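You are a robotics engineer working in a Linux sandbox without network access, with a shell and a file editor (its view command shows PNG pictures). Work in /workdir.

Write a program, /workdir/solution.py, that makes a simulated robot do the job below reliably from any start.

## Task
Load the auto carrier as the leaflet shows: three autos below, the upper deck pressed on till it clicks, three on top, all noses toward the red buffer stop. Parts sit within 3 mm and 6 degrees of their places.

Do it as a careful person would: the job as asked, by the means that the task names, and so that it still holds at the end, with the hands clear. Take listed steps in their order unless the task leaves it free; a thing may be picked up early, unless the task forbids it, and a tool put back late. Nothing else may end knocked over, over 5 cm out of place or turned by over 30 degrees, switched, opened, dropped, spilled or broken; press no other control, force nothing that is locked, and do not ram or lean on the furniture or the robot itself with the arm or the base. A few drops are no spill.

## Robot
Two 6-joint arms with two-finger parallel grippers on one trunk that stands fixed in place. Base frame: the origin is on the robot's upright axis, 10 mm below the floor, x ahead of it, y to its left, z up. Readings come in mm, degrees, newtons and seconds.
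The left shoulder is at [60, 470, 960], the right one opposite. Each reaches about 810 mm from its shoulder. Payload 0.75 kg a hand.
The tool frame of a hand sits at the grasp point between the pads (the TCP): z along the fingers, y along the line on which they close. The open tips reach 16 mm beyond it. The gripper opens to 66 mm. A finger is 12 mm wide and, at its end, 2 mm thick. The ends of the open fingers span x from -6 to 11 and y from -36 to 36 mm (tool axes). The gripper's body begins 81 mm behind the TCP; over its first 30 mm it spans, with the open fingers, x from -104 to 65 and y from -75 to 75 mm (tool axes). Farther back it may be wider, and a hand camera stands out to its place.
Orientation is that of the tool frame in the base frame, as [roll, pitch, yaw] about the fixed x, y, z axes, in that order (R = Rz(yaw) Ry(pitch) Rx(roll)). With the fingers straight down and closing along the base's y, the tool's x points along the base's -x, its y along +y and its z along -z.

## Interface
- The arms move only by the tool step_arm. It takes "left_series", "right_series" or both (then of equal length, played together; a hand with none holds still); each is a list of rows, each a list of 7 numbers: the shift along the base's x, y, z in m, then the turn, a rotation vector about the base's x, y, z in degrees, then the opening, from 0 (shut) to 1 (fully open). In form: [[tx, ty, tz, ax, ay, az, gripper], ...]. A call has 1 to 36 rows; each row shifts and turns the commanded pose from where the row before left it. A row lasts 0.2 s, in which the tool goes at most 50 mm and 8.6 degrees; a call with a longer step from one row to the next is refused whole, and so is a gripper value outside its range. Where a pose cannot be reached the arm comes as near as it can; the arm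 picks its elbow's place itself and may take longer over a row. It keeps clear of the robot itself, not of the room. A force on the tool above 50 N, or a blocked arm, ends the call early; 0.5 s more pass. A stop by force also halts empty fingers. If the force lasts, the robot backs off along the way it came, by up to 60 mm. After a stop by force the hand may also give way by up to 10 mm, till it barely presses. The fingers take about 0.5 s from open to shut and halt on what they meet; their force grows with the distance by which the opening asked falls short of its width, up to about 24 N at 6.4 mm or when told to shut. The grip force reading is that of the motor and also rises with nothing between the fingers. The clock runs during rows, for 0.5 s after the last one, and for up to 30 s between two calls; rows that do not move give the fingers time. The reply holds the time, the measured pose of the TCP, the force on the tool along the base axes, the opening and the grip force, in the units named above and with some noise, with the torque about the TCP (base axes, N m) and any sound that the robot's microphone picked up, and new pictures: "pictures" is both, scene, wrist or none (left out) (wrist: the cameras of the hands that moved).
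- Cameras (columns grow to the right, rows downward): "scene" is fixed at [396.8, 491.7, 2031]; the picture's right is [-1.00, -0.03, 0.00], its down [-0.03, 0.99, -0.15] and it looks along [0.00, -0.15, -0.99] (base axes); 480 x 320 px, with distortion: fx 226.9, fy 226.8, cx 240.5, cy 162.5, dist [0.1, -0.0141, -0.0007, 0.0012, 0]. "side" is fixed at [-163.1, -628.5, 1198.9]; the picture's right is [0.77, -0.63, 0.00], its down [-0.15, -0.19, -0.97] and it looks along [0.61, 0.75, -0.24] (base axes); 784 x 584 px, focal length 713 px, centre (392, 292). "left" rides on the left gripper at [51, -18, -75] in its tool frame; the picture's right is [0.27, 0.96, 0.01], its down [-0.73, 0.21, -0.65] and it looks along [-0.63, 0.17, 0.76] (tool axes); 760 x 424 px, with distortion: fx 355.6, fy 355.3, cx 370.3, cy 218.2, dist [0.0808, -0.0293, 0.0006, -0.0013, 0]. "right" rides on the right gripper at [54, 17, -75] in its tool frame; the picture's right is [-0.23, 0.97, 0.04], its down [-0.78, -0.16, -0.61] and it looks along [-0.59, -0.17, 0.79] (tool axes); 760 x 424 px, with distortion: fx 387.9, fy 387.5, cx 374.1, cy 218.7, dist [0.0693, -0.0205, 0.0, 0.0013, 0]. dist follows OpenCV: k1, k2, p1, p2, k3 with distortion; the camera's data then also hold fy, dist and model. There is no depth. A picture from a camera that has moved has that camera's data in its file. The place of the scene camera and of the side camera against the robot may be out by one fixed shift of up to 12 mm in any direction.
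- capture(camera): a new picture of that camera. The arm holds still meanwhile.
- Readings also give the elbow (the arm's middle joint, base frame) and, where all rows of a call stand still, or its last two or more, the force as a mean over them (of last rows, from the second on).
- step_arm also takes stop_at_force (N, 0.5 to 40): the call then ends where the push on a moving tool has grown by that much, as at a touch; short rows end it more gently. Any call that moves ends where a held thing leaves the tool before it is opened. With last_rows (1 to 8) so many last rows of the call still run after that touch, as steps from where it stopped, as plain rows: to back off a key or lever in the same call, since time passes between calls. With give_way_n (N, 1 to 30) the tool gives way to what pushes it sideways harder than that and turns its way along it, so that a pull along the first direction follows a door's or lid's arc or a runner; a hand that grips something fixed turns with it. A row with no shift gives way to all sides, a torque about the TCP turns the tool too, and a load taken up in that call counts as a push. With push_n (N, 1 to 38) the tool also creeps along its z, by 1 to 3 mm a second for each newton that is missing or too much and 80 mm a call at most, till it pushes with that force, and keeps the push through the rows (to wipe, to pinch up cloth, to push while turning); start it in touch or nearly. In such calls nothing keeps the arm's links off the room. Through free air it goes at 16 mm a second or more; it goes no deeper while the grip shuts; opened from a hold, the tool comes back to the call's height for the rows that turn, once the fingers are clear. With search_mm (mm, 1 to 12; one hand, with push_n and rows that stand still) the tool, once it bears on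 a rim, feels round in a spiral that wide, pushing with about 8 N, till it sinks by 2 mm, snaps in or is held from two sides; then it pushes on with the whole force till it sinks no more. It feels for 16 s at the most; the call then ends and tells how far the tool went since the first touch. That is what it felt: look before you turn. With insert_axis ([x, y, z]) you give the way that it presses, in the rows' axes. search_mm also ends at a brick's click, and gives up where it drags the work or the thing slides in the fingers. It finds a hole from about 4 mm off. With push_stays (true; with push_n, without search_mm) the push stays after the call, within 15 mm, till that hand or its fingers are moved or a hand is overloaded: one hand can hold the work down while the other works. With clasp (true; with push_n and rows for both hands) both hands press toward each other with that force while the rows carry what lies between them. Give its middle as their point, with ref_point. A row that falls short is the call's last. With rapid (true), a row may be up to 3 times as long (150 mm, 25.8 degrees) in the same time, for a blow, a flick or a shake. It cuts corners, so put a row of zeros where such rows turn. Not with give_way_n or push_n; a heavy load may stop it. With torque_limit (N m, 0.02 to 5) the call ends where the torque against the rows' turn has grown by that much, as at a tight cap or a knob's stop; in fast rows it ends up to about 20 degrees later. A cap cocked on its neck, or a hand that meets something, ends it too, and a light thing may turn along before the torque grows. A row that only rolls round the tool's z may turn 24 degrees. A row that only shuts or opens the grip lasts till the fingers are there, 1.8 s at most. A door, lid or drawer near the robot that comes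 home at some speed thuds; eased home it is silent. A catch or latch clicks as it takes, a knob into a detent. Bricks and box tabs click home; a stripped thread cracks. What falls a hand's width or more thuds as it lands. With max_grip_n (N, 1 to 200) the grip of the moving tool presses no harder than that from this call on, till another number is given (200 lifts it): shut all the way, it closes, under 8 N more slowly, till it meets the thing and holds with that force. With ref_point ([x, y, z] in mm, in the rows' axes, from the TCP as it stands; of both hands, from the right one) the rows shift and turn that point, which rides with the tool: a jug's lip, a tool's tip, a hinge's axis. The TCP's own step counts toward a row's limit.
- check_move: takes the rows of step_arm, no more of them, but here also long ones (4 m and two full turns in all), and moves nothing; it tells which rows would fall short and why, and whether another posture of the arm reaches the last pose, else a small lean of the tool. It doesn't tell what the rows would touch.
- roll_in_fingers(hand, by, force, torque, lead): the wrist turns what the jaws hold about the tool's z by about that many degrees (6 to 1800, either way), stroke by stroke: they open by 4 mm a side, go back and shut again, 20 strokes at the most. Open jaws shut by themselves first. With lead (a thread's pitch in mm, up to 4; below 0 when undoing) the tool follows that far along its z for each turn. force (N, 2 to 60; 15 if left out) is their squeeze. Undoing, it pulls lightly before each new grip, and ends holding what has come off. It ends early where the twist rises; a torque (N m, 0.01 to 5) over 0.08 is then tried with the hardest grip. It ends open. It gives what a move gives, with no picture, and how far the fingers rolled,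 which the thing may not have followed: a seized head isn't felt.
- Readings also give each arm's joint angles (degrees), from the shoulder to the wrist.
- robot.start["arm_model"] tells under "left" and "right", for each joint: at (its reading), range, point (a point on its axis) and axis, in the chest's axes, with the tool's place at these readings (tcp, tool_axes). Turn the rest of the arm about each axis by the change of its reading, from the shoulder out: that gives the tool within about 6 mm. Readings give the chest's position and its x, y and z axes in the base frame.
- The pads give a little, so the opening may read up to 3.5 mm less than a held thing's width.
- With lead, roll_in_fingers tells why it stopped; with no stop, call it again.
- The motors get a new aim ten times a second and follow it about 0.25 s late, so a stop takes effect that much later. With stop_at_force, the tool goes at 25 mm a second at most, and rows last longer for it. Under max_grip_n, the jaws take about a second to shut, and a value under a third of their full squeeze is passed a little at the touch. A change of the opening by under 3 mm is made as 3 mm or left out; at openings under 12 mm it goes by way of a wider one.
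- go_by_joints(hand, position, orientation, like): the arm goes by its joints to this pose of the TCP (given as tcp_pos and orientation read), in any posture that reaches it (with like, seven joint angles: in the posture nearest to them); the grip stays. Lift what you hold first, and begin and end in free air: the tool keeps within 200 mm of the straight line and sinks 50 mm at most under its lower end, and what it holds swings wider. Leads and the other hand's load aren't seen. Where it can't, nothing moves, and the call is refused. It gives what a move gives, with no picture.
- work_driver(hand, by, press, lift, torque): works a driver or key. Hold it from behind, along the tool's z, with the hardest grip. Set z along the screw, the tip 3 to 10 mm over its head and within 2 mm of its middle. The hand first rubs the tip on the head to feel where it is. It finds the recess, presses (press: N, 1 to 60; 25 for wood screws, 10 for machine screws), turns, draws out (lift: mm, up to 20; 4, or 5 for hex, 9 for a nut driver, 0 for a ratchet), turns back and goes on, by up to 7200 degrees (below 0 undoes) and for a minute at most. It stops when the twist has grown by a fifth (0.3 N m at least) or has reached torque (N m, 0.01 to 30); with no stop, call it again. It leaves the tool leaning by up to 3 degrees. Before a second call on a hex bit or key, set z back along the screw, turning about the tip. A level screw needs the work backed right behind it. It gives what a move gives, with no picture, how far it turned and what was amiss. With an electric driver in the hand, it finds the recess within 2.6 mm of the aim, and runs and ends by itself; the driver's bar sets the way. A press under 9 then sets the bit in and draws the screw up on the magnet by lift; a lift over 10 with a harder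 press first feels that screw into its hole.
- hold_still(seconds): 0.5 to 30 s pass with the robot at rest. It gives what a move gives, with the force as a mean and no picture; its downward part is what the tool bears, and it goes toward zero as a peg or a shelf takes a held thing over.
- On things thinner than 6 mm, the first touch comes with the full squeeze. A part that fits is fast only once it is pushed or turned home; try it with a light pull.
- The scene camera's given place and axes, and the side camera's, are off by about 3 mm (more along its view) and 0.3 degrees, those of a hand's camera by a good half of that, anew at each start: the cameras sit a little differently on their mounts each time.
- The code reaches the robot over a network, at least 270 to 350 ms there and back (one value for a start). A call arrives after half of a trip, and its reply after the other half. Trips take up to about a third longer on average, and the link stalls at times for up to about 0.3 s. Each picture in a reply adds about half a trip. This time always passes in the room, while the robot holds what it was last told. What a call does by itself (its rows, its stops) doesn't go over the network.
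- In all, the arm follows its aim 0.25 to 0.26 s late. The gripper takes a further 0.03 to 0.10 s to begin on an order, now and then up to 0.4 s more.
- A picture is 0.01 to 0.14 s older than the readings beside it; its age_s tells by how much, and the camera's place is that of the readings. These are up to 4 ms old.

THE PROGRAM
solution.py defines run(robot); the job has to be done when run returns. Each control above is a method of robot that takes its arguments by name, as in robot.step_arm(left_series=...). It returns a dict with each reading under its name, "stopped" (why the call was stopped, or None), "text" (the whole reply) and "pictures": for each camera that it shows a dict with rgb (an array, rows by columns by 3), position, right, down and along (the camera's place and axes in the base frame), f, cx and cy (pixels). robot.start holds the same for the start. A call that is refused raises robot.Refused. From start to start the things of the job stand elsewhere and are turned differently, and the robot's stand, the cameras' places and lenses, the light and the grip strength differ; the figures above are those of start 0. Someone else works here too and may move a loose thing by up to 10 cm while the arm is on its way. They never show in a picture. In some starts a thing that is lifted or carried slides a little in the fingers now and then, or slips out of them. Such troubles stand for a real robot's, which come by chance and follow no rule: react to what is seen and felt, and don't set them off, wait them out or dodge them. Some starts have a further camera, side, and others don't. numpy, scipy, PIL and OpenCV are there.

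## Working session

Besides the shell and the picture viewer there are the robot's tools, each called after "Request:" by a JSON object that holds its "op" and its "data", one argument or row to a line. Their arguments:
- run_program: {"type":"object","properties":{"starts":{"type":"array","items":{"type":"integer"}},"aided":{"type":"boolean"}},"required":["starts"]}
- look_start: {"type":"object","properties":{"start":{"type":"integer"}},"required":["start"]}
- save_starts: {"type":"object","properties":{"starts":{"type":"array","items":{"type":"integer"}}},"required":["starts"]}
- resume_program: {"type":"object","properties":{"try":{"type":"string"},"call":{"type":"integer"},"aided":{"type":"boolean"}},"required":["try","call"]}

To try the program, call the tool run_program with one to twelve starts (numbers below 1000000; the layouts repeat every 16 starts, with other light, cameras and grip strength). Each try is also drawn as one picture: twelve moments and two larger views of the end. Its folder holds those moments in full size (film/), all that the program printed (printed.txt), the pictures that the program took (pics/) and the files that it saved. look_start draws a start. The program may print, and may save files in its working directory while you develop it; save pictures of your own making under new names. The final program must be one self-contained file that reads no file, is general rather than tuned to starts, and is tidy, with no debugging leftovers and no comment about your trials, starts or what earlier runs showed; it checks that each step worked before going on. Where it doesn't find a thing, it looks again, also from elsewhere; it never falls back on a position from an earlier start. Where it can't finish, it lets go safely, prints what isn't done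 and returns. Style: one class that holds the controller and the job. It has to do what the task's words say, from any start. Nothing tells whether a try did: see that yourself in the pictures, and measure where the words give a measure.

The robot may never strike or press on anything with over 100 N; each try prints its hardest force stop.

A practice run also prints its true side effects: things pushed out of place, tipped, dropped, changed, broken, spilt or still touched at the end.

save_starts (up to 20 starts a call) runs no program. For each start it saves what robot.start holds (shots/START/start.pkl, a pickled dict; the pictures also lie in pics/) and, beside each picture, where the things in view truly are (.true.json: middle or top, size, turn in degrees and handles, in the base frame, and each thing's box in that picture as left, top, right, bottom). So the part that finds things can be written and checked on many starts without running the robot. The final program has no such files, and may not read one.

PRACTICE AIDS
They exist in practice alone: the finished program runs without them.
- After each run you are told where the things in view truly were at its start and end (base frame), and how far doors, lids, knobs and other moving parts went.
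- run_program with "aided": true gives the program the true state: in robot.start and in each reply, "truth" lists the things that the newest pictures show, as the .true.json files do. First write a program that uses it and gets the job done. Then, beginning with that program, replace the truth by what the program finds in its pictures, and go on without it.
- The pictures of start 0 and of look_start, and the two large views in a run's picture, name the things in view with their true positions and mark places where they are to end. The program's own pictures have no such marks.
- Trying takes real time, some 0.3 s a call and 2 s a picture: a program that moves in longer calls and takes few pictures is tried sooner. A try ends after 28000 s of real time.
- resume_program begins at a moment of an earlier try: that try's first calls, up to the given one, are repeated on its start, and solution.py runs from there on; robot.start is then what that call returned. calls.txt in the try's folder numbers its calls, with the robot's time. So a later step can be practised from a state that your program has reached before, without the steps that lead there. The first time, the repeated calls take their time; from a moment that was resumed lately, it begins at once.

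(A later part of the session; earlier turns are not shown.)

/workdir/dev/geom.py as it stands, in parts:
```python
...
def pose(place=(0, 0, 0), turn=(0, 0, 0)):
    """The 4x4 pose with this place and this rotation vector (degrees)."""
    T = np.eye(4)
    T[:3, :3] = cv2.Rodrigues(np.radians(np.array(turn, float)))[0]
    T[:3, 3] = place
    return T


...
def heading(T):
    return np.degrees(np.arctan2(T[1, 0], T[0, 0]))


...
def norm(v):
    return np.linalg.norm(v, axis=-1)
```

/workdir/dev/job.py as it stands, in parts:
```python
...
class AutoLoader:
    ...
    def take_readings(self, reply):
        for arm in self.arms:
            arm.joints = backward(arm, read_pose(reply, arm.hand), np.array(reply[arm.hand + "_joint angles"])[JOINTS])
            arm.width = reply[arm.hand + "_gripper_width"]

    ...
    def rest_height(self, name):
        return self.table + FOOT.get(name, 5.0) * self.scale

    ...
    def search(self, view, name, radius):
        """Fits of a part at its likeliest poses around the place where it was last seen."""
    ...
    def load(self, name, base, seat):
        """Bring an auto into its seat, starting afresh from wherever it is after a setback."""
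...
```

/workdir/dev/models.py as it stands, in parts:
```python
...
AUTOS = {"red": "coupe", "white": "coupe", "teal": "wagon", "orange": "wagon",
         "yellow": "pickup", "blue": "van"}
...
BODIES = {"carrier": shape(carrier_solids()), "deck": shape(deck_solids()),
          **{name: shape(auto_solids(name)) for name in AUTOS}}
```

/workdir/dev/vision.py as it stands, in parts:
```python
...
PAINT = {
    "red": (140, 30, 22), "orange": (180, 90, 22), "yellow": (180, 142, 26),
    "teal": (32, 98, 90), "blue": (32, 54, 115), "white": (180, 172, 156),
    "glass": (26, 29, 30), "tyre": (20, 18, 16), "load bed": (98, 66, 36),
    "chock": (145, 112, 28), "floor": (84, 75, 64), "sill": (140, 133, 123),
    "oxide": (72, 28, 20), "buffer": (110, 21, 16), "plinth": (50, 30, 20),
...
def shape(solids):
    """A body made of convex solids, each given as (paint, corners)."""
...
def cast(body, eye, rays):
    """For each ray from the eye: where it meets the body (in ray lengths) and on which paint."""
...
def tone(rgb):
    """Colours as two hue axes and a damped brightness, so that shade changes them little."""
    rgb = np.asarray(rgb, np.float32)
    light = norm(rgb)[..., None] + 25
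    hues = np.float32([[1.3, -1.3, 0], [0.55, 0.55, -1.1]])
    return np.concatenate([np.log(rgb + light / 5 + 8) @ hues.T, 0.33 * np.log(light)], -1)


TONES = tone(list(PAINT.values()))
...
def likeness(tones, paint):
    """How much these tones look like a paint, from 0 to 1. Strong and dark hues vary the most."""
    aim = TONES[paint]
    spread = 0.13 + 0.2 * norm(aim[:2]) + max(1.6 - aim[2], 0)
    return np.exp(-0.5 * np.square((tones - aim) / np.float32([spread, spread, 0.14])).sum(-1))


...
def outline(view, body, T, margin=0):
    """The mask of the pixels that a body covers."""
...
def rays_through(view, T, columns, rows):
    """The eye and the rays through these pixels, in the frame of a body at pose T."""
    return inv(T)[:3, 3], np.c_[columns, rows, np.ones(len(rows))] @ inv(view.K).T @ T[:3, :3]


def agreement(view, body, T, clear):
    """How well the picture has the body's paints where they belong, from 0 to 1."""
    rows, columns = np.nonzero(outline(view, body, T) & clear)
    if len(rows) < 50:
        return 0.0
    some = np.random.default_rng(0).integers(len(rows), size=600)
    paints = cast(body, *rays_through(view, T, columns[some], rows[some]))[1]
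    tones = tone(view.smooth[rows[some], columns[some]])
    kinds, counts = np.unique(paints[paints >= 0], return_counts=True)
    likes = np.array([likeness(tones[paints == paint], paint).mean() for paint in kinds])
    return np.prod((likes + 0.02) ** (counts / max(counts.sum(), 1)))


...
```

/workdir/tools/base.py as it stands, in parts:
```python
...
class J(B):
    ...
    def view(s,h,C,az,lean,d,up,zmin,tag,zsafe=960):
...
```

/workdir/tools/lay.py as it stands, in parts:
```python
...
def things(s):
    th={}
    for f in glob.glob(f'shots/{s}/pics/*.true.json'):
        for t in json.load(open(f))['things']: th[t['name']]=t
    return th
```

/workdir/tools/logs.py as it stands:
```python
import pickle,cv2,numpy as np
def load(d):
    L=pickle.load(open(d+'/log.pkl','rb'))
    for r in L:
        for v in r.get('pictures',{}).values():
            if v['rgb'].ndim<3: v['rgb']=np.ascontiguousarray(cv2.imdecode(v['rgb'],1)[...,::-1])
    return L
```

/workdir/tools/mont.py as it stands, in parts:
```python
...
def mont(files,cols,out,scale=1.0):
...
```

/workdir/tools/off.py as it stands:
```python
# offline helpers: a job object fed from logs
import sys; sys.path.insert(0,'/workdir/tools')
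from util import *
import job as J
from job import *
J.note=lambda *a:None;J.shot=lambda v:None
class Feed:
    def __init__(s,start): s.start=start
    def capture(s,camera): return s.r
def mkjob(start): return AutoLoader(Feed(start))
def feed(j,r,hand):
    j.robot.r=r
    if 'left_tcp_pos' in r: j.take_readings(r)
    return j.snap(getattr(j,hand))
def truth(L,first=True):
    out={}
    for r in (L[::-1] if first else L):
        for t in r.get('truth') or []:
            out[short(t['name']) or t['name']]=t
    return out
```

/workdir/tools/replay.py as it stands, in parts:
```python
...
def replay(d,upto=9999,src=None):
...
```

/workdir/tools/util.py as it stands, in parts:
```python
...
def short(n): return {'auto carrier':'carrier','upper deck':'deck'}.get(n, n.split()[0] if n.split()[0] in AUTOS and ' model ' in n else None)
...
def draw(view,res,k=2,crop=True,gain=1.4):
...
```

```bash
cd /workdir; cat tools/replay.py tools/util.py tools/lag.py; ls runs/010_start0 runs/010_start1 view | head -60
```

```text
# replay(dir): run the try's own solution.py against its log; returns module, job, views
import sys; sys.path.insert(0,'/workdir/tools')
from off import *
import importlib.util,io,contextlib
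class End(BaseException): pass
class Replay:
    Refused=ValueError
    def __init__(s,L,upto): s.L=L;s.start=L[0];s.i=0;s.upto=min(upto,len(L)-1)
    def __getattr__(s,name):
        def call(**kw):
            s.i+=1
            if s.i>s.upto: raise End
            if s.L[s.i]['call'][0]!=name: print('diverged at',s.i);raise End
            return s.L[s.i]
        return call
def replay(d,upto=9999,src=None):
    spec=importlib.util.spec_from_file_location('S',src or d+'/solution.py');S=importlib.util.module_from_spec(spec);spec.loader.exec_module(S)
    L=load(d);R=Replay(L,upto);views=[]
    def shot(v): v.call=R.i;views.append(v)
    S.shot=shot
    try: S.main(R)
    except End: pass
    return S,S.TAP.job,views,L
import sys,time,json,os,pickle,re,glob
sys.path[:0]=['/workdir/tools','/workdir/dev']
from models import *
from logs import load
from mont import mont
from lay import things
np.set_printoptions(suppress=True,precision=2,linewidth=220)
def short(n): return {'auto carrier':'carrier','upper deck':'deck'}.get(n, n.split()[0] if n.split()[0] in AUTOS and ' model ' in n else None)
def true_pose(t,s):
    n=short(t['name'])
    return shift(*t['centre'][:2],t['centre'][2]+{'carrier':12.5,'deck':-13}.get(n,-8.2)*s)@turn(z=t['yaw'])
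def cam_pose(c):
    T=np.eye(4);T[:3,:3]=Rotation.from_matrix(np.c_[c['right'],c['down'],c['along']]).as_matrix();T[:3,3]=c['position'];return T
def toolT(r,h):
    T=np.eye(4);T[:3,:3]=Rotation.from_euler('xyz',r[h+'_orientation'],degrees=True).as_matrix();T[:3,3]=r[h+'_tcp_pos'];return T
def draw(view,res,k=2,crop=True,gain=1.4):
    im=cv2.resize(np.clip(view.rgb[...,::-1]*gain,0,255).astype(np.uint8),None,fx=k,fy=k,interpolation=cv2.INTER_CUBIC)
    A=[]
    for r in (res if isinstance(res,list) else [res]):
        if not hasattr(r,'dbg'): continue
        e,m,aim,w,st,met=r.dbg
        px=(project(view,apply(r.pose,e.spots))+.5)*k-.5;A.append(px)
        for p,g in zip(px,met): cv2.circle(im,(int(round(p[0])),int(round(p[1]))),1 if k>1 else 0,(0,255,0) if g>.5 else (255,0,255),-1)
    if crop and A:
        A=np.vstack(A);a=np.maximum(A.min(0)-15,0).astype(int);b=(A.max(0)+15).astype(int);im=im[a[1]:b[1],a[0]:b[0]].copy()
    return im
def label(im,t):
    im=np.ascontiguousarray(im)
    for k,l in enumerate(str(t).split('\n')):
        cv2.putText(im,l,(4,16+16*k),0,.5,(0,0,0),3);cv2.putText(im,l,(4,16+16*k),0,.5,(255,255,255),1)
    return im
import sys; sys.path.insert(0,'/workdir/tools')
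from off import *
def lags(d):
    L=pickle.load(open(d+'/log.pkl','rb'));out=[]
    A={h:new_arm(h,L[0]) for h in('left','right')}
    for h,a in A.items():
        a.joints=backward(a,read_pose(L[0],h),a.home);a.command=shift(*a.command[:3,3]+(0,0,8))@turn(y=180);a.qc=backward(a,a.command,a.joints)
    for i,r in enumerate(L):
        if not i or r['call'][0]!='step_arm': continue
        kw=r['call'][1]
        for h,a in A.items():
            rows=kw.get(h+'_series')
            if not rows: continue
            for row in rows: a.command=moved(a.command,np.r_[np.array(row[:3])*1000,row[3:6]])
            q=backward(a,read_pose(r,h),np.array(r[h+'_joint angles'])[JOINTS]);qc=backward(a,a.command,q)
            out.append(Record(i=i,h=h,q=q,qc=qc,dq=q-a.joints,dc=qc-a.qc,n=len(rows),f=r[h+'_ft_force'],stopped=r['stopped'],arm=a,cmd=a.command));a.joints,a.qc=q,qc
            if r['stopped']: a.command=read_pose(r,h);a.qc=q
    return out
if __name__=='__main__':
    for o in lags('runs/'+sys.argv[1]):
        if any(int(a)<=o.i<=int(b) for a,b in zip(sys.argv[2::2],sys.argv[3::2])):
            f=lambda v:' '.join('%5.2f'%x if abs(x)<9.9 else '%5.0f'%x for x in v)
            print(o.i,o.h[0],'dc',f(o.dc),'| dq',f(o.dq),'| lag',f(o.qc-o.q))
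runs/010_start0:
calls.txt
film
film.png
log.pkl
notes.txt
pics
printed.txt
solution.py

runs/010_start1:
calls.txt
film
film.png
log.pkl
notes.txt
pics
printed.txt
solution.py

view:
a.png
b.png
c.png
lefts.png
rights.png
scenes.png
sides.png
```

View /workdir/start0/pics/000_right.png

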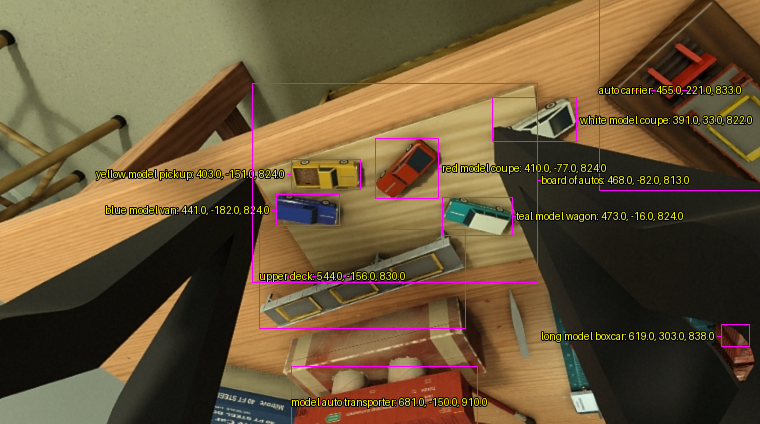

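View /workdir/start0/pics/000_left.png

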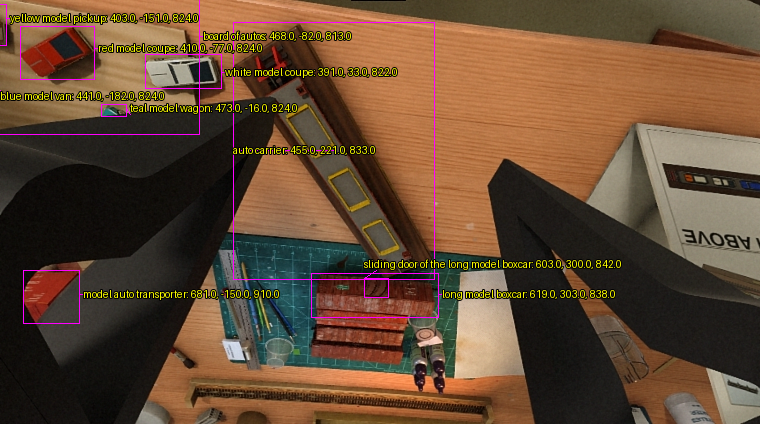

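```bash
cd /workdir && cat tools/off.py tools/lay.py; export OMP_NUM_THREADS=1 OPENBLAS_NUM_THREADS=1; python3 - <<'E'
import sys; sys.path.insert(0,'tools')
from off import *
for s in range(16):
    th=things(s)
    d={short(t['name']):t for t in (th.values() if isinstance(th,dict) else th) if short(t['name'])}
    print(s,' '.join('%s(%d,%d,%d)'%(n[:4],*d[n]['centre'][:2],d[n]['yaw']) for n in ['carrier','deck',*AUTOS] if n in d))
E
```

```text
# offline helpers: a job object fed from logs
import sys; sys.path.insert(0,'/workdir/tools')
from util import *
import job as J
from job import *
J.note=lambda *a:None;J.shot=lambda v:None
class Feed:
    def __init__(s,start): s.start=start
    def capture(s,camera): return s.r
def mkjob(start): return AutoLoader(Feed(start))
def feed(j,r,hand):
    j.robot.r=r
    if 'left_tcp_pos' in r: j.take_readings(r)
    return j.snap(getattr(j,hand))
def truth(L,first=True):
    out={}
    for r in (L[::-1] if first else L):
        for t in r.get('truth') or []:
            out[short(t['name']) or t['name']]=t
    return out
import json,glob,pickle,sys
def things(s):
    th={}
    for f in glob.glob(f'shots/{s}/pics/*.true.json'):
        for t in json.load(open(f))['things']: th[t['name']]=t
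    return th
0 carr(455,221,-134) deck(544,-156,-71) red(410,-77,-50) whit(391,33,-70) teal(473,-16,-115) oran(478,52,-50) yell(403,-151,82) blue(441,-182,70)
1 carr(538,337,-103) deck(500,0,93) red(411,-3,-16) whit(411,-155,-172) teal(453,-122,-15) oran(432,76,78) yell(384,60,95) blue(379,-56,66)
2 carr(468,168,-94) deck(572,-147,100) red(519,-277,179) whit(501,-71,129) teal(449,-159,37) oran(510,-186,113) yell(460,-230,111) blue(439,-89,43)
3 carr(518,285,-75) deck(625,-61,99) red(480,1,-75) whit(544,-194,-177) teal(489,-139,-83) oran(529,-30,98) yell(566,-90,6) blue(484,-66,-32)
4 carr(413,278,162) deck(453,-78,78) red(386,-163,-83) whit(323,-41,-127) teal(386,-56,-49) oran(400,33,-80) yell(341,44,-132) blue(304,-140,121)
5 carr(474,223,145) deck(587,-83,99) red(483,-235,53) whit(541,-164,4) teal(512,-25,-22) oran(470,-165,-138) yell(442,-6,152) blue(515,-109,38)
6 carr(417,370,-152) deck(567,-37,93) red(495,-68,77) whit(512,41,72) teal(415,-118,-14) oran(437,-56,-177) yell(498,-133,-163) blue(448,44,-150)
7 carr(447,225,107) deck(543,-175,104) red(465,-250,-124) whit(400,-228,130) teal(420,-135,-82) oran(405,-58,-69) yell(464,-49,91) blue(473,-153,-89)
8 carr(393,156,97) deck(517,-227,-81) red(424,-280,97) whit(358,-202,121) teal(482,-77,161) oran(447,-172,125) yell(468,-263,99) blue(356,-119,114)
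9 carr(468,260,106) deck(571,-90,105) red(521,-203,-40) whit(430,12,107) teal(441,-65,11) oran(484,-1,-61) yell(516,-137,-29) blue(458,-190,8)
10 carr(501,160,38) deck(578,-192,93) red(470,-294,-31) whit(525,-145,-73) teal(438,-116,-61) oran(466,-203,110) yell(534,-268,-89) blue(476,-75,133)
11 carr(450,283,-105) deck(501,-34,78) red(346,-94,-142) whit(414,-116,-111) teal(360,48,18) oran(362,-34,170) yell(428,-184,-137) blue(356,-162,82)
12 carr(491,179,-127) deck(516,-129,99) red(369,-32,73) whit(460,-213,171) teal(397,-127,94) oran(412,-275,-20) yell(411,-30,-85) blue(439,-118,105)
13 carr(466,274,-3) deck(494,-115,-105) red(360,-55,146) whit(322,-248,-127) teal(425,-90,58) oran(400,-295,105) yell(408,-208,-153) blue(378,-149,-38)
14 carr(468,225,-5) deck(482,-59,-117) red(321,-71,-41) whit(339,28,26) teal(388,-13,-85) oran(321,-150,47) yell(362,-230,-156) blue(301,-236,109)
15 carr(543,137,21) deck(514,-156,-114) red(455,-123,95) whit(424,-213,-82) teal(409,-15,23) oran(371,-204,71) yell(380,-133,78) blue(488,-17,-157)
```

```bash
cd /workdir && cat tools/s3.py; cat > tools/ag1.py <<'E'
# per-paint tone residuals of accepted fits in replays
import sys; sys.path.insert(0,'/workdir/tools')
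from replay import *
out=[]
for d in sys.argv[1:]:
    S,j,views,L=replay('runs/'+d)
    notes=[n for n in S.NOTES if ' see ' in n or ' hold ' in n]
    for v in views:
        for f in v.fits:
            if not hasattr(f,'dbg') or f.share<.45: continue
            e=f.dbg[0]
            for n,b in S.BODIES.items():
                if e.index.max()<len(b.spots) and np.allclose(b.spots[e.index],e.spots) and set(e.paints.ravel())-{-1}<=set(b.paints): break
            rows,cols=np.nonzero(S.outline(v,b,f.pose)&v.clear)
            k=np.random.default_rng(0).integers(len(rows),size=600)
            p=S.cast(b,*S.rays_through(v,f.pose,cols[k],rows[k]))[1];t=S.tone(v.smooth[rows[k],cols[k]])
            out.append((d,v.call,n,f.share,f.paint,norm(f.pose[:3,3]),p,t))
pickle.dump(out,open('tools/ag.pkl','wb'))
E
export OMP_NUM_THREADS=1 OPENBLAS_NUM_THREADS=1; time python3 tools/ag1.py 010_start0 010_start1 010_start6; python3 - <<'E'
import sys; sys.path.insert(0,'/workdir/tools')
from util import *
o=pickle.load(open('tools/ag.pkl','rb'));P=list(PAINT)
for d,c,n,sh,pa,dist,p,t in o:
    if pa<.42 and n!='carrier':
        print(d[4:],c,n,'%.2f %.2f %d'%(sh,pa,dist),' '.join('%s%d%s'%(P[k],(p==k).sum(),(100*np.median(t[p==k]-TONES[k],0)).round().astype(int)) for k in set(p) if k>=0 and (p==k).sum()>30))
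E
```

```text
from off import *
from multiprocessing import Pool
def one(s):
    out=[]
    L=load(f'runs/008_start{s}');j=mkjob(L[0]);tr=truth(L)
    for i,r in enumerate(L):
        if 'left_tcp_pos' in r: j.take_readings(r)
        for hand,names,c in (('right',[*AUTOS,'deck'],(460,-110.)),('left',['carrier'],(470,250.))):
          if hand in r['pictures']:
            v=feed(j,r,hand)
            for n in names:
                f=j.search(v,n,np.array(c),280)
                if f is None or n not in tr: continue
                T=v.pose@f.pose
                m=180 if n=='deck' else 360
                e=norm(T[:2,3]-tr[n]['centre'][:2]),abs((heading(T)-tr[n]['yaw']+m/2)%m-m/2)
                U=inv(v.pose)@true_pose(tr[n],1);vis=sample(v.clear,project(v,apply(U,BODIES[n].spots))[None]).mean()
                out.append((n if n not in AUTOS else 'auto',e[0]<35 and e[1]<8,f.score,f.share,f.paint,f.count,s,i,n,round(e[0]),round(e[1]),vis))
    return out
R=sum(Pool(2).map(one,range(12)),[])
for k in ('auto','deck','carrier'):
    for ok in (True,False):
        A=sorted([r for r in R if r[0]==k and r[1]==ok],key=lambda r:r[2]*(1 if ok else -1))
        print(k,ok,len(A),'median %.2f'%np.median([a[2] for a in A]))
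        for a in A[:6]: print('    %.2f %.2f %.2f %d'%a[2:6],*a[6:-1],'vis %.2f'%a[-1])
    print(' missed',[(*a[6:9],int(100*a[-1])) for a in R if a[0]==k and not a[1] and a[-1]>.6])Traceback (most recent call last):
  File "/workdir/tools/ag1.py", line 6, in <module>
    S,j,views,L=replay('runs/'+d)
                ~~~~~~^^^^^^^^^^^
  File "/workdir/tools/replay.py", line 21, in replay
    try: S.main(R)
         ~~~~~~^^^
  File "/workdir/runs/010_start0/solution.py", line 1439, in main
    j.load(n, 'carrier', shift(x * j.scale))
    ~~~~~~^^^^^^^^^^^^^^^^^^^^^^^^^^^^^^^^^^
  File "/workdir/runs/010_start0/solution.py", line 1397, in load
    raise RuntimeError(f"the {title(name)} could not be loaded")
RuntimeError: the teal wagon could not be loaded

real	1m35.249s
user	1m34.006s
sys	0m0.421s
Traceback (most recent call last):
  File "<stdin>", line 3, in <module>
FileNotFoundError: [Errno 2] No such file or directory: 'tools/ag.pkl'
```

```bash
cd /workdir && sed -i 's/    except End: pass/    except (End,RuntimeError): pass/' tools/replay.py && export OMP_NUM_THREADS=1 OPENBLAS_NUM_THREADS=1; time python3 tools/ag1.py 010_start0 010_start1 010_start6; python3 - <<'E'
import sys; sys.path.insert(0,'/workdir/tools')
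from util import *
o=pickle.load(open('tools/ag.pkl','rb'));P=list(PAINT)
print(len(o))
for d,c,n,sh,pa,dist,p,t in o:
    if pa<.40 and n!='carrier':
        print(d[4:],c,n,'%.2f %.2f %d'%(sh,pa,dist),' '.join('%s%d%s'%(P[k],(p==k).sum(),(100*np.median(t[p==k]-TONES[k],0)).round().astype(int)) for k in set(p) if k>=0 and (p==k).sum()>30))
E
```

```text
290
start0 14 red 0.63 0.36 457 red382[-30   1   0] glass134[27 18 11]
start0 17 red 0.49 0.26 358 red385[-128  -49    7] glass173[ 4 21 52]
start0 19 red 0.50 0.24 368 red383[-81  11  11] glass165[ 5 22 49]
start0 22 orange 0.52 0.12 307 orange296[-115 -106   -8] white187[-7  7  1] glass88[-13   9  12]
start0 24 orange 0.54 0.15 332 orange235[-67 -82  12] white255[ -8   5 -10] glass78[ 2 19 15]
start0 26 blue 0.57 0.05 292 blue505[29 86 10] glass59[-14   4   7]
start0 49 red 0.54 0.38 468 red412[-36  11  -5] glass129[62 50  9]
start0 58 teal 0.67 0.28 104 teal170[28 16  4] white340[ -5  14 -24] glass81[ 2 22 -2]
start0 83 red 0.55 0.35 471 red390[-38  11   1] glass152[62 48 16]
start0 85 red 0.57 0.36 470 red375[-43   7  -3] glass141[50 42 13]
start0 87 red 0.56 0.36 471 red380[-43  10  -3] glass143[49 42 12]
start0 89 red 0.59 0.37 467 red391[-41   7  -4] glass153[47 43 10]
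start0 91 red 0.57 0.36 468 red392[-39  11  -4] glass146[63 50 11]
start0 93 red 0.59 0.38 467 red400[-40  10  -4] glass153[52 44 12]
start1 22 orange 0.59 0.30 373 orange231[-46 -66  -3] white242[ 1  1 -2] glass95[ 7 20 16]
start1 24 orange 0.69 0.33 394 orange225[-45 -64  -5] white258[ 1  1 -2] glass74[-24   6  17]
start1 26 teal 0.64 0.14 366 teal250[143  88   1] white257[ 2  2 -2] glass57[39 34 14]
start1 48 red 0.49 0.19 109 red368[-26 -17 -24] glass220[  5   5 -30]
start1 54 red 0.51 0.20 109 red370[-25 -17 -26] glass225[  6   5 -30]
start1 69 orange 0.71 0.17 108 orange290[  5 -25 -19] white235[  1   7 -40] glass67[  1   7 -11]
start1 75 orange 0.68 0.19 105 orange274[  5 -24 -16] white246[  1   7 -38] glass70[ 2  8 -9]
start1 85 orange 0.63 0.39 132 orange232[ -8 -39 -11] white278[ -1   4 -23] glass73[ 8 14 -2]
start1 100 yellow 0.72 0.31 106 yellow414[  4   8 -15] glass61[  1   8 -13] load bed107[ -5  -4 -31]
start1 103 yellow 0.70 0.30 106 yellow426[  3   8 -14] glass60[  1   6 -11] load bed104[ -6  -6 -34]
start6 16 red 0.45 0.28 635 red395[-44 -17  -3] glass126[79 44 14]
start6 16 blue 0.54 0.33 536 blue470[32 25  1] glass39[  2 -40  13]
start6 21 yellow 0.68 0.40 304 yellow337[ 12 -27  -7] glass55[39 73 12] load bed162[  9  -8 -17]
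start6 21 blue 0.54 0.07 304 blue499[42 85 16] glass57[ 4 11  1]
start6 24 red 0.47 0.32 320 red449[-140  -60    8] glass114[ 7 15 10]
start6 24 yellow 0.46 0.39 302 yellow338[  9 -34   5] glass49[43 88 23] load bed166[ 6 -8  4]
start6 24 blue 0.62 0.09 326 blue457[16 74 11] glass84[ 6 10  4]
start6 26 yellow 0.52 0.36 336 yellow364[ 12 -31  -9] glass44[37 60  9] load bed139[  9  -7 -19]
start6 37 red 0.66 0.37 112 red453[ -7 -28 -18] glass135[ 13  16 -12]
start6 83 teal 0.71 0.36 111 teal338[ 28  15 -18] white174[  7  13 -22] glass71[ 10  19 -10]
start6 144 yellow 0.64 0.34 131 yellow338[ 12 -30 -10] glass45[44 64  9] load bed191[  7 -11 -21]
start6 150 yellow 0.55 0.38 312 yellow376[ 12 -31  -7] glass72[39 70  8] load bed112[  7 -10 -19]
start6 164 red 0.52 0.26 617 red342[-15 -27 -10] glass150[78 33 10]
start6 166 yellow 0.59 0.40 160 yellow338[ 11 -31  -5] glass46[42 75 11] load bed191[  8 -11 -17]
start6 174 yellow 0.66 0.34 133 yellow345[ 12 -28 -11] glass42[42 60  4] load bed183[  8 -11 -21]
start6 182 yellow 0.66 0.34 134 yellow343[ 12 -32 -11] glass43[44 61  3] load bed187[  8 -10 -21]
start6 190 yellow 0.64 0.32 135 yellow332[ 12 -30 -10] glass53[43 60  6] load bed188[  8 -10 -22]
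start6 198 yellow 0.63 0.40 132 yellow331[ 12 -29  -6] glass48[44 63  9] load bed192[  7 -11 -17]
start6 204 yellow 0.63 0.29 110 yellow263[ 13 -31 -10] load bed280[  5 -12 -27]
real	3m24.739s
user	3m20.835s
sys	0m1.966s
```

```bash
cd /workdir && cat > tools/keep.py <<'E'
# keep.py RUN [upto]: replay and cache the views with their fits
import sys; sys.path.insert(0,'/workdir/tools')
from replay import *
def views_of(run,upto=9999):
    f=f'/tmp/views_{run}.pkl'
    if not os.path.exists(f):
        S,j,views,L=replay('runs/'+run,upto)
        pickle.dump({v.call:Record(rgb=v.rgb.astype(np.uint8),K=v.K,clear=v.clear,pose=v.pose,fits=v.fits) for v in views},open(f,'wb'))
    return pickle.load(open(f,'rb'))
E
export OMP_NUM_THREADS=1 OPENBLAS_NUM_THREADS=1; cat tools/mont.py; python3 - <<'E'
import sys; sys.path.insert(0,'/workdir/tools')
from keep import *
V=views_of('010_start6')
ims=[]
for c in (144,174,204):
    ims.append(draw(V[c],V[c].fits[0],k=3))
h=max(i.shape[0] for i in ims)
cv2.imwrite('view/a.png',np.hstack([np.pad(i,((0,h-i.shape[0]),(0,0),(0,0))) for i in ims]))
E
```

```text
import sys,cv2,numpy as np
def mont(files,cols,out,scale=1.0):
    ims=[cv2.imread(f) if isinstance(f,str) else f for f in files]
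    ims=[cv2.resize(i,None,fx=scale,fy=scale,interpolation=cv2.INTER_AREA if scale<1 else cv2.INTER_CUBIC) for i in ims]
    h=max(i.shape[0] for i in ims);w=max(i.shape[1] for i in ims)
    rows=(len(ims)+cols-1)//cols
    M=np.zeros((rows*h,cols*w,3),np.uint8)
    for k,i in enumerate(ims):
        M[k//cols*h:k//cols*h+i.shape[0],k%cols*w:k%cols*w+i.shape[1]]=i
    cv2.imwrite(out,M)
if __name__=='__main__':
    mont(sys.argv[4:],int(sys.argv[2]),sys.argv[1],float(sys.argv[3]))
```

View /workdir/view/a.png

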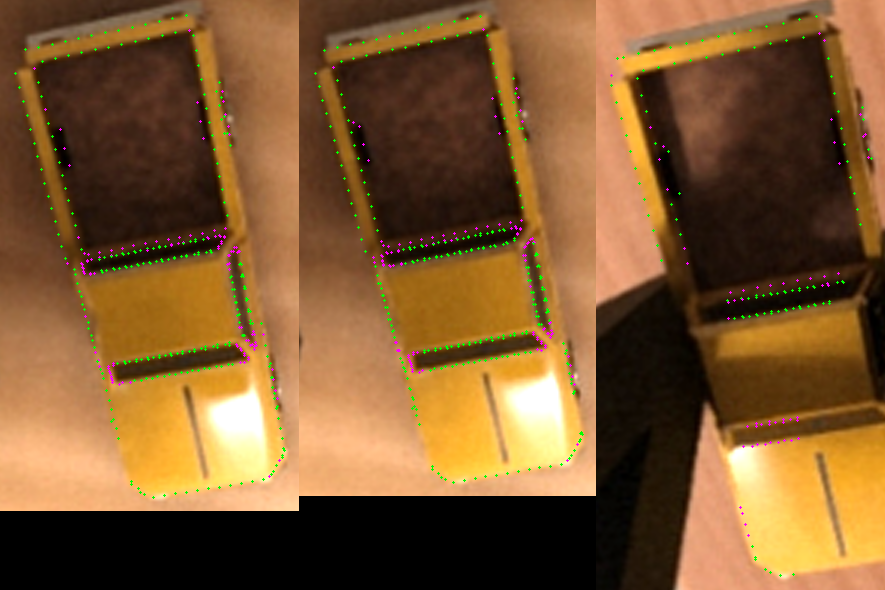

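```bash
cd /workdir && cat > tools/ag2.py <<'E'
from off import *
from multiprocessing import Pool
def one(s):
    out=[]
    L=load(f'runs/008_start{s}');j=mkjob(L[0]);tr=truth(L)
    for i,r in enumerate(L):
        if 'left_tcp_pos' in r: j.take_readings(r)
        for hand,names,c in (('right',[*AUTOS,'deck'],(460,-110.)),('left',['carrier','yellow','white','red','deck'],(470,250.))):
          if hand in r['pictures'] and i:
            v=feed(j,r,hand)
            for n in names:
                j.last_seen[n]=np.r_[c,j.rest_height(n)]
                for f in j.search(v,n,260):
                    if n not in tr or f.shown<.55 or f.share<.25: continue
                    T=v.pose@f.pose;b=BODIES[n]
                    m=180 if n in('deck','carrier') else 360
                    e=norm(T[:2,3]-tr[n]['centre'][:2]),abs((heading(T)-tr[n]['yaw']+m/2)%m-m/2)
                    rows,cols=np.nonzero(outline(v,b,f.pose)&v.clear)
                    if len(rows)<50: continue
                    k=np.random.default_rng(0).integers(len(rows),size=600)
                    p=cast(b,*rays_through(v,f.pose,cols[k],rows[k]))[1];t=tone(v.smooth[rows[k],cols[k]])
                    out.append((s,i,n,e,f.share,f.count,f.score,p,t))
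    return out
pickle.dump(sum(Pool(2).map(one,range(12),1),[]),open('tools/ag2.pkl','wb'))
E
export OMP_NUM_THREADS=1 OPENBLAS_NUM_THREADS=1; time python3 tools/ag2.py; cat > tools/ag3.py <<'E'
from util import *
A=pickle.load(open('tools/ag2.pkl','rb'));B=pickle.load(open('tools/ag.pkl','rb'))
def ag(p,t,lo,hi,pw=1):
    t=t-np.clip(np.median((t-TONES[p])[p>=0],0),lo,hi)
    kinds,counts=np.unique(p[p>=0],return_counts=True)
    likes=np.array([likeness(t[p==k],k).mean() for k in kinds])
    return np.prod((likes+.02)**(counts/counts.sum()))**pw
best={}
for a in A:
    if a[3][0]<35 and a[3][1]<8 and a[6]>best.get(a[:3],(0,)*7)[6]: best[a[:3]]=a
for lo,hi in [((0,0,0),(0,0,0)),((0,0,-.25),(0,0,.1)),((-.06,-.12,-.25),(.06,.12,.1)),((-.06,-.12,-.15),(.06,.12,.1))]:
    print(lo,hi)
    for kind in ('auto','white','deck','carrier'):
        f=lambda n:(n if n not in AUTOS or n=='white' else 'auto')==kind
        t=[a[4]*ag(*a[7:],lo,hi)*min(a[5]/50,1) for a in best.values() if f(a[2])]
        n=[a[4]*ag(*a[7:],lo,hi)*min(a[5]/50,1) for a in A if f(a[2]) and a[3][0]>45]
        c=[b[3]*ag(*b[6:],lo,hi) for b in B if f(b[2]) and b[5]<200] or [0]
        print('  ',kind,'true',np.percentile(t,[1,5,20,50]),'close',np.percentile(c,[1,5,20,50]),'false',np.sort(n)[::-1][[0,1,3,6][:len(n)//2]])
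E
python3 tools/ag3.py
```

```text
(0, 0, 0) (0, 0, 0)
   auto true [0.2  0.23 0.32 0.43] close [0.1  0.16 0.25 0.38] false [0.23 0.22 0.2  0.18]
   white true [0.39 0.39 0.44 0.47] close [0. 0. 0. 0.] false [0.19 0.19 0.17 0.15]
   deck true [0.25 0.28 0.39 0.48] close [0. 0. 0. 0.] false [0.44 0.44 0.42 0.41]
   carrier true [0.41 0.41 0.41 0.41] close [0.18 0.2  0.22 0.24] false [0.22 0.22 0.21 0.15]
(0, 0, -0.25) (0, 0, 0.1)
   auto true [0.24 0.26 0.36 0.45] close [0.26 0.28 0.31 0.41] false [0.26 0.22 0.2  0.18]
   white true [0.42 0.44 0.47 0.55] close [0. 0. 0. 0.] false [0.2  0.19 0.17 0.16]
   deck true [0.43 0.45 0.48 0.51] close [0. 0. 0. 0.] false [0.48 0.48 0.45 0.41]
   carrier true [0.42 0.42 0.42 0.42] close [0.21 0.21 0.23 0.26] false [0.23 0.22 0.22 0.15]
(-0.06, -0.12, -0.25) (0.06, 0.12, 0.1)
   auto true [0.26 0.29 0.39 0.47] close [0.29 0.31 0.35 0.44] false [0.27 0.21 0.21 0.2 ]
   white true [0.43 0.45 0.5  0.59] close [0. 0. 0. 0.] false [0.2  0.2  0.19 0.18]
   deck true [0.46 0.47 0.51 0.55] close [0. 0. 0. 0.] false [0.51 0.51 0.45 0.42]
   carrier true [0.45 0.45 0.45 0.45] close [0.21 0.22 0.23 0.27] false [0.23 0.23 0.22 0.16]
(-0.06, -0.12, -0.15) (0.06, 0.12, 0.1)
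   auto true [0.26 0.29 0.39 0.47] close [0.24 0.31 0.34 0.44] false [0.27 0.21 0.21 0.2 ]
   white true [0.43 0.45 0.5  0.59] close [0. 0. 0. 0.] false [0.2  0.2  0.19 0.18]
   deck true [0.46 0.46 0.51 0.55] close [0. 0. 0. 0.] false [0.51 0.51 0.45 0.42]
   carrier true [0.45 0.45 0.45 0.45] close [0.21 0.22 0.23 0.27] false [0.23 0.23 0.22 0.16]
real	3m38.168s
user	6m59.627s
sys	0m3.176s
```

```bash
cd /workdir && grep -h "see carrier" runs/010_start*/notes.txt | awk '{print $1,$5,$6,$7}' | tr '\n' ';' | cut -c1-1500; python3 - <<'E'
import sys; sys.path.insert(0,'/workdir/tools')
from keep import *
V=views_of('010_start6')
cs=[c for c,v in V.items() if len(v.fits)==2]
print(cs)
mont([draw(V[c],V[c].fits,k=2,crop=False,gain=1.8)[:,300:1220] for c in (cs[1],cs[2],cs[3],cs[5])],2,'view/a.png',.8)
E
```

```text
8 0.64 0.77 400;10 0.60 0.74 438;12 0.68 0.78 398;14 0.65 0.72 366;26 0.66 0.79 427;26 0.61 0.72 461;26 0.68 0.81 417;26 0.66 0.71 391;26 0.69 0.59 233;37 0.70 0.85 65;40 0.70 0.86 85;46 0.68 0.79 256;8 0.63 0.74 301;10 0.58 0.70 391;12 0.65 0.70 341;14 0.58 0.72 448;26 0.63 0.74 302;26 0.58 0.71 388;26 0.64 0.70 340;26 0.58 0.72 447;26 0.66 0.70 149;48 0.61 0.66 117;54 0.61 0.57 173;60 0.54 0.70 351;69 0.63 0.63 100;75 0.65 0.66 87;81 0.48 0.56 187;100 0.67 0.69 149;103 0.61 0.61 119;109 0.45 0.61 192;10 0.60 0.68 260;12 0.69 0.78 381;14 0.63 0.78 456;16 0.60 0.73 395;26 0.59 0.69 255;26 0.69 0.78 381;26 0.62 0.78 456;26 0.60 0.73 397;55 0.69 0.84 72;60 0.76 0.82 98;62 0.78 0.83 78;68 0.46 0.78 129;105 0.58 0.86 95;109 0.73 0.84 83;115 0.48 0.77 167;125 0.53 0.70 127;129 0.64 0.72 109;131 0.59 0.73 101;137 0.46 0.81 269;224 0.51 0.80 101;227 0.59 0.76 113;233 0.49 0.75 255;
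[10, 12, 14, 55, 60, 62, 68, 105, 109, 115, 125, 129, 131, 137, 224, 227, 233]
```

View /workdir/view/a.png

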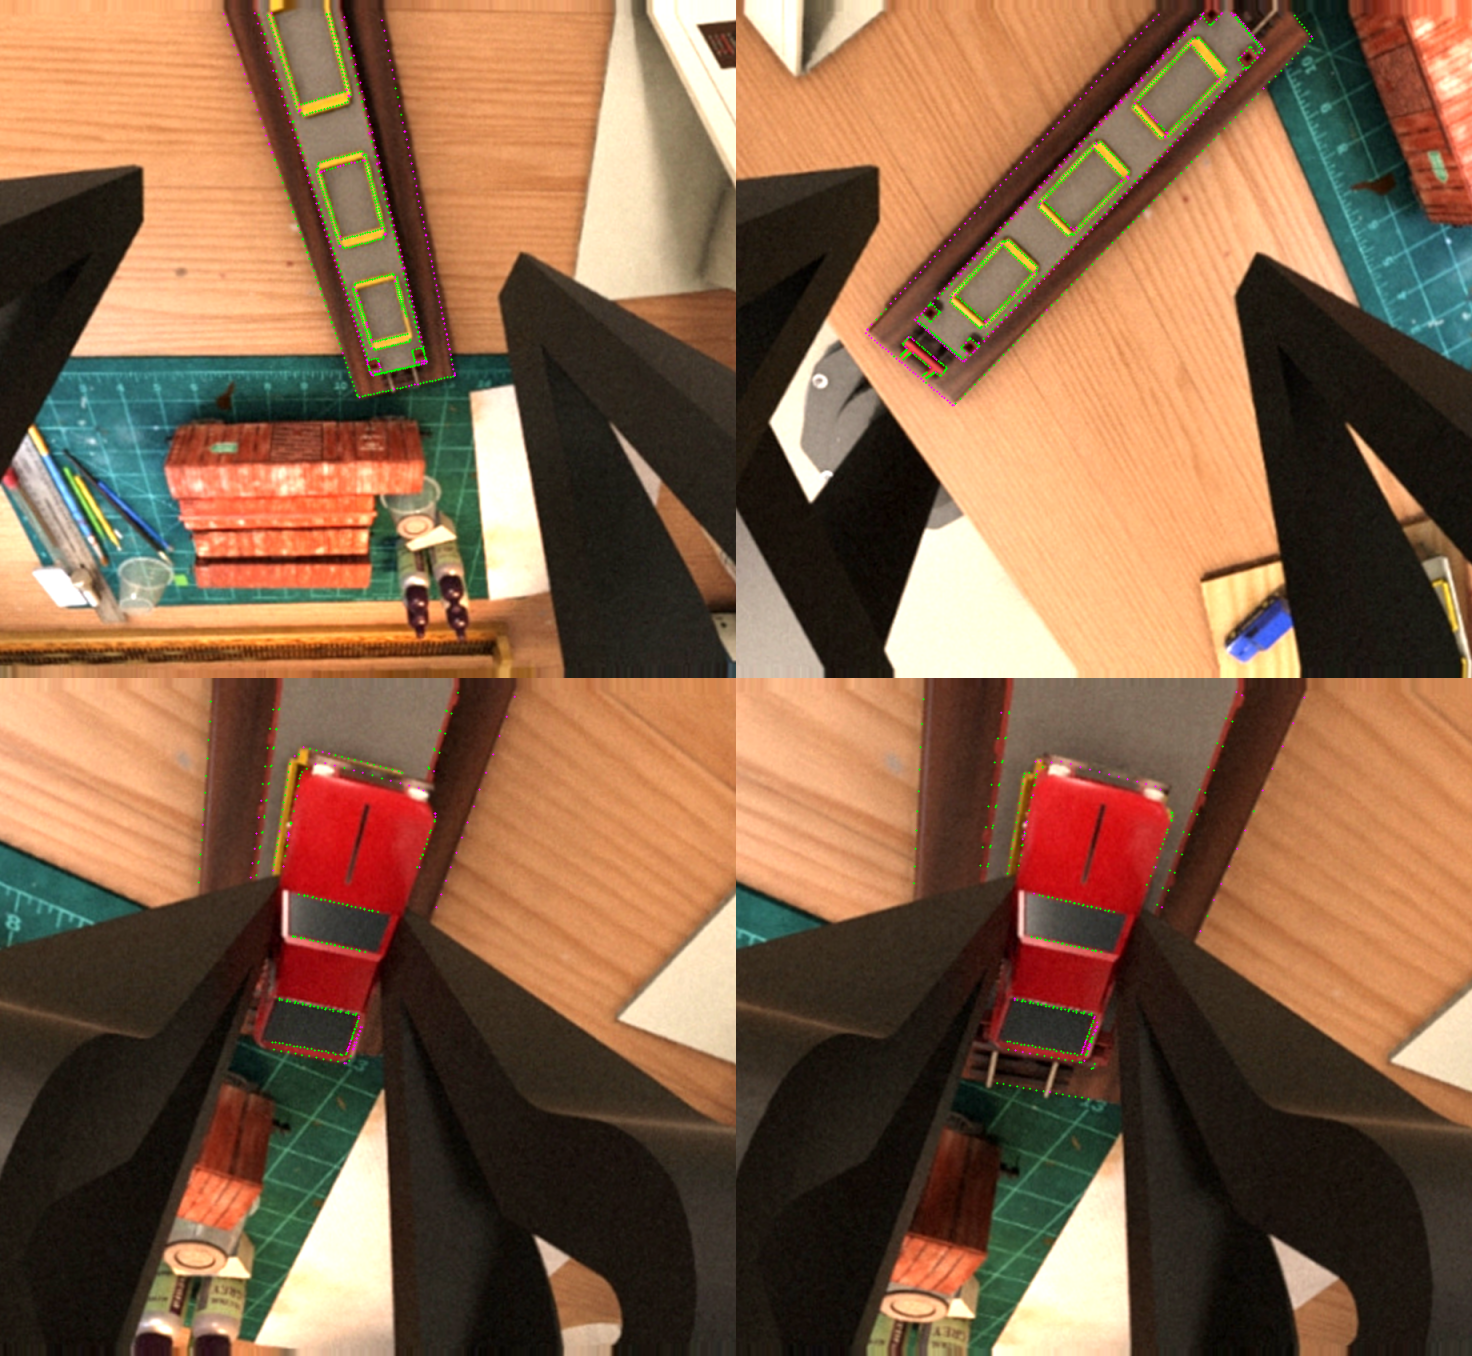

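```bash
cd /workdir && cp -r dev /tmp/dev_010 && python3 - <<'E'
import re
p='dev/vision.py';s=open(p).read()
s=s.replace('''    tones = tone(view.smooth[rows[some], columns[some]])
    kinds, counts = np.unique(paints[paints >= 0], return_counts=True)
    likes = np.array([likeness(tones[paints == paint], paint).mean() for paint in kinds])
    return np.prod((likes + 0.02) ** (counts / max(counts.sum(), 1)))
''','''    tones, paints = tone(view.smooth[rows[some], columns[some]])[paints >= 0], paints[paints >= 0]
    if not len(paints):
        return 0.0
    tones -= np.clip(np.median(tones - TONES[paints], 0), (-0.06, -0.12, -0.25), (0.06, 0.12, 0.1))
    kinds, counts = np.unique(paints, return_counts=True)
    likes = np.array([likeness(tones[paints == paint], paint).mean() for paint in kinds])
    return np.prod((likes + 0.02) ** (counts / counts.sum()))
''')
open(p,'w').write(s)
E
python3 - <<'E'
import pickle
L=pickle.load(open('/workdir/runs/010_start0/log.pkl','rb'))
print(L[5].keys())
for r in L:
    if r.get('stopped'): print(r['text'][:1500]); print({k:v for k,v in r.items() if k not in L[5]})
print(set(k for r in L for k in r))
print(L[-1]['truth'][:3])
E
```

```text
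dict_keys(['stopped', 'text', 'taken', 'truth', 'pictures', 'call'])
time_s: 206.6
left_tcp_pos: [426.9, 80.5, 873.7]
left_orientation: [-178.6, -11.8, -114.5]
left_ft_force: [-3.2, 3.6, -0.5]
left_wrist_torque: [-0.11, -0.02, -0.01]
left_gripper_width: 0.0
left_finger_force: 18.7
left_joint angles: [42.7, 37.8, 0.0, 69.9, 11.7, 67.7, 104.3]
left_elbow: [230.0, 313.0, 1160.9]
right_tcp_pos: [288.5, -314.0, 1062.5]
right_orientation: [177.6, 0.6, -161.2]
right_ft_force: [-2.6, -1.7, -2.6]
right_wrist_torque: [0.12, -0.06, 0.02]
right_gripper_width: 65.9
right_finger_force: 0.2
right_joint angles: [32.7, -16.3, 0.0, 106.8, 2.2, 88.4, 13.9]
right_elbow: [36.9, -485.0, 1264.9]
left joints allow a turn about the tool's z of: [280.0, -70.0]
chest position: [-0.1, 0.1, 960.1]
chest axes: [[1.0, 0.0, 0.0], [0.0, 1.0, 0.0], [0.0, 0.0, 1.0]]
stopped in row 8 (left hand): the held thing left the tool; the commanded pose is now the measured one
{'time_s': 206.6, 'left_tcp_pos': [426.9, 80.5, 873.7], 'left_orientation': [-178.6, -11.8, -114.5], 'left_ft_force': [-3.2, 3.6, -0.5], 'left_wrist_torque': [-0.11, -0.02, -0.01], 'left_gripper_width': 0.0, 'left_finger_force': 18.7, 'left_joint angles': [42.7, 37.8, 0.0, 69.9, 11.7, 67.7, 104.3], 'left_elbow': [230.0, 313.0, 1160.9], 'right_tcp_pos': [288.5, -314.0, 1062.5], 'right_orientation': [177.6, 0.6, -161.2], 'right_ft_force': [-2.6, -1.7, -2.6], 'right_wrist_torque': [0.12, -0.06, 0.02], 'right_gripper_width': 65.9, 'right_finger_force': 0.2, 'right_joint angles': [32.7, -16.3, 0.0, 106.8, 2.2, 88.4, 13.9], 'right_elbow': [36.9, -485.0, 1264.9], "left joints allow a turn about the tool's z of": [280.0, -70.0], 'chest position': [-0.1, 0.1, 960.1], 'chest axes': [[1.0, 0.0, 0.0], [0.0, 1.0, 0.0], [0.0, 0.0, 1.0]], 'stopped in row 8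 (left hand)': 'the held thing left the tool; the commanded pose is now the measured one'}
{'right_tcp_pos', 'left_mean force', "right joints allow a turn about the tool's z of", 'left_wrist_torque', 'stopped', 'right_ft_force', 'right_gripper_width', 'chest position', 'left_orientation', 'left_joint angles', 'stopped in row 8 (left hand)', 'right_mean force', 'arm_model', 'left_tcp_pos', 'time_s', 'right_orientation', 'call', 'right_joint angles', 'right_finger_force', 'left_gripper_width', "left joints allow a turn about the tool's z of", 'chest axes', 'left_elbow', 'right_wrist_torque', 'left_ft_force', 'truth', 'text', 'left_finger_force', 'pictures', 'taken', 'right_elbow'}
[{'name': 'auto carrier', 'centre': [455.0, 221.0, 833.0], 'size': [322.0, 75.0, 42.0], 'yaw': -134.0, 'tilt': 1, 'foot_top_z': [810.0, 856.0]}, {'name': 'red model coupe', 'centre': [508.0, 275.0, 859.0], 'size': [63.0, 23.0, 18.0], 'yaw': -134.0, 'tilt': 1, 'foot_top_z': [849.0, 868.0]}, {'name': 'teal model wagon', 'centre': [432.0, 56.0, 822.0], 'size': [63.0, 23.0, 18.0], 'yaw': -46.0, 'tilt': 9, 'foot_top_z': [808.0, 835.0]}]
```

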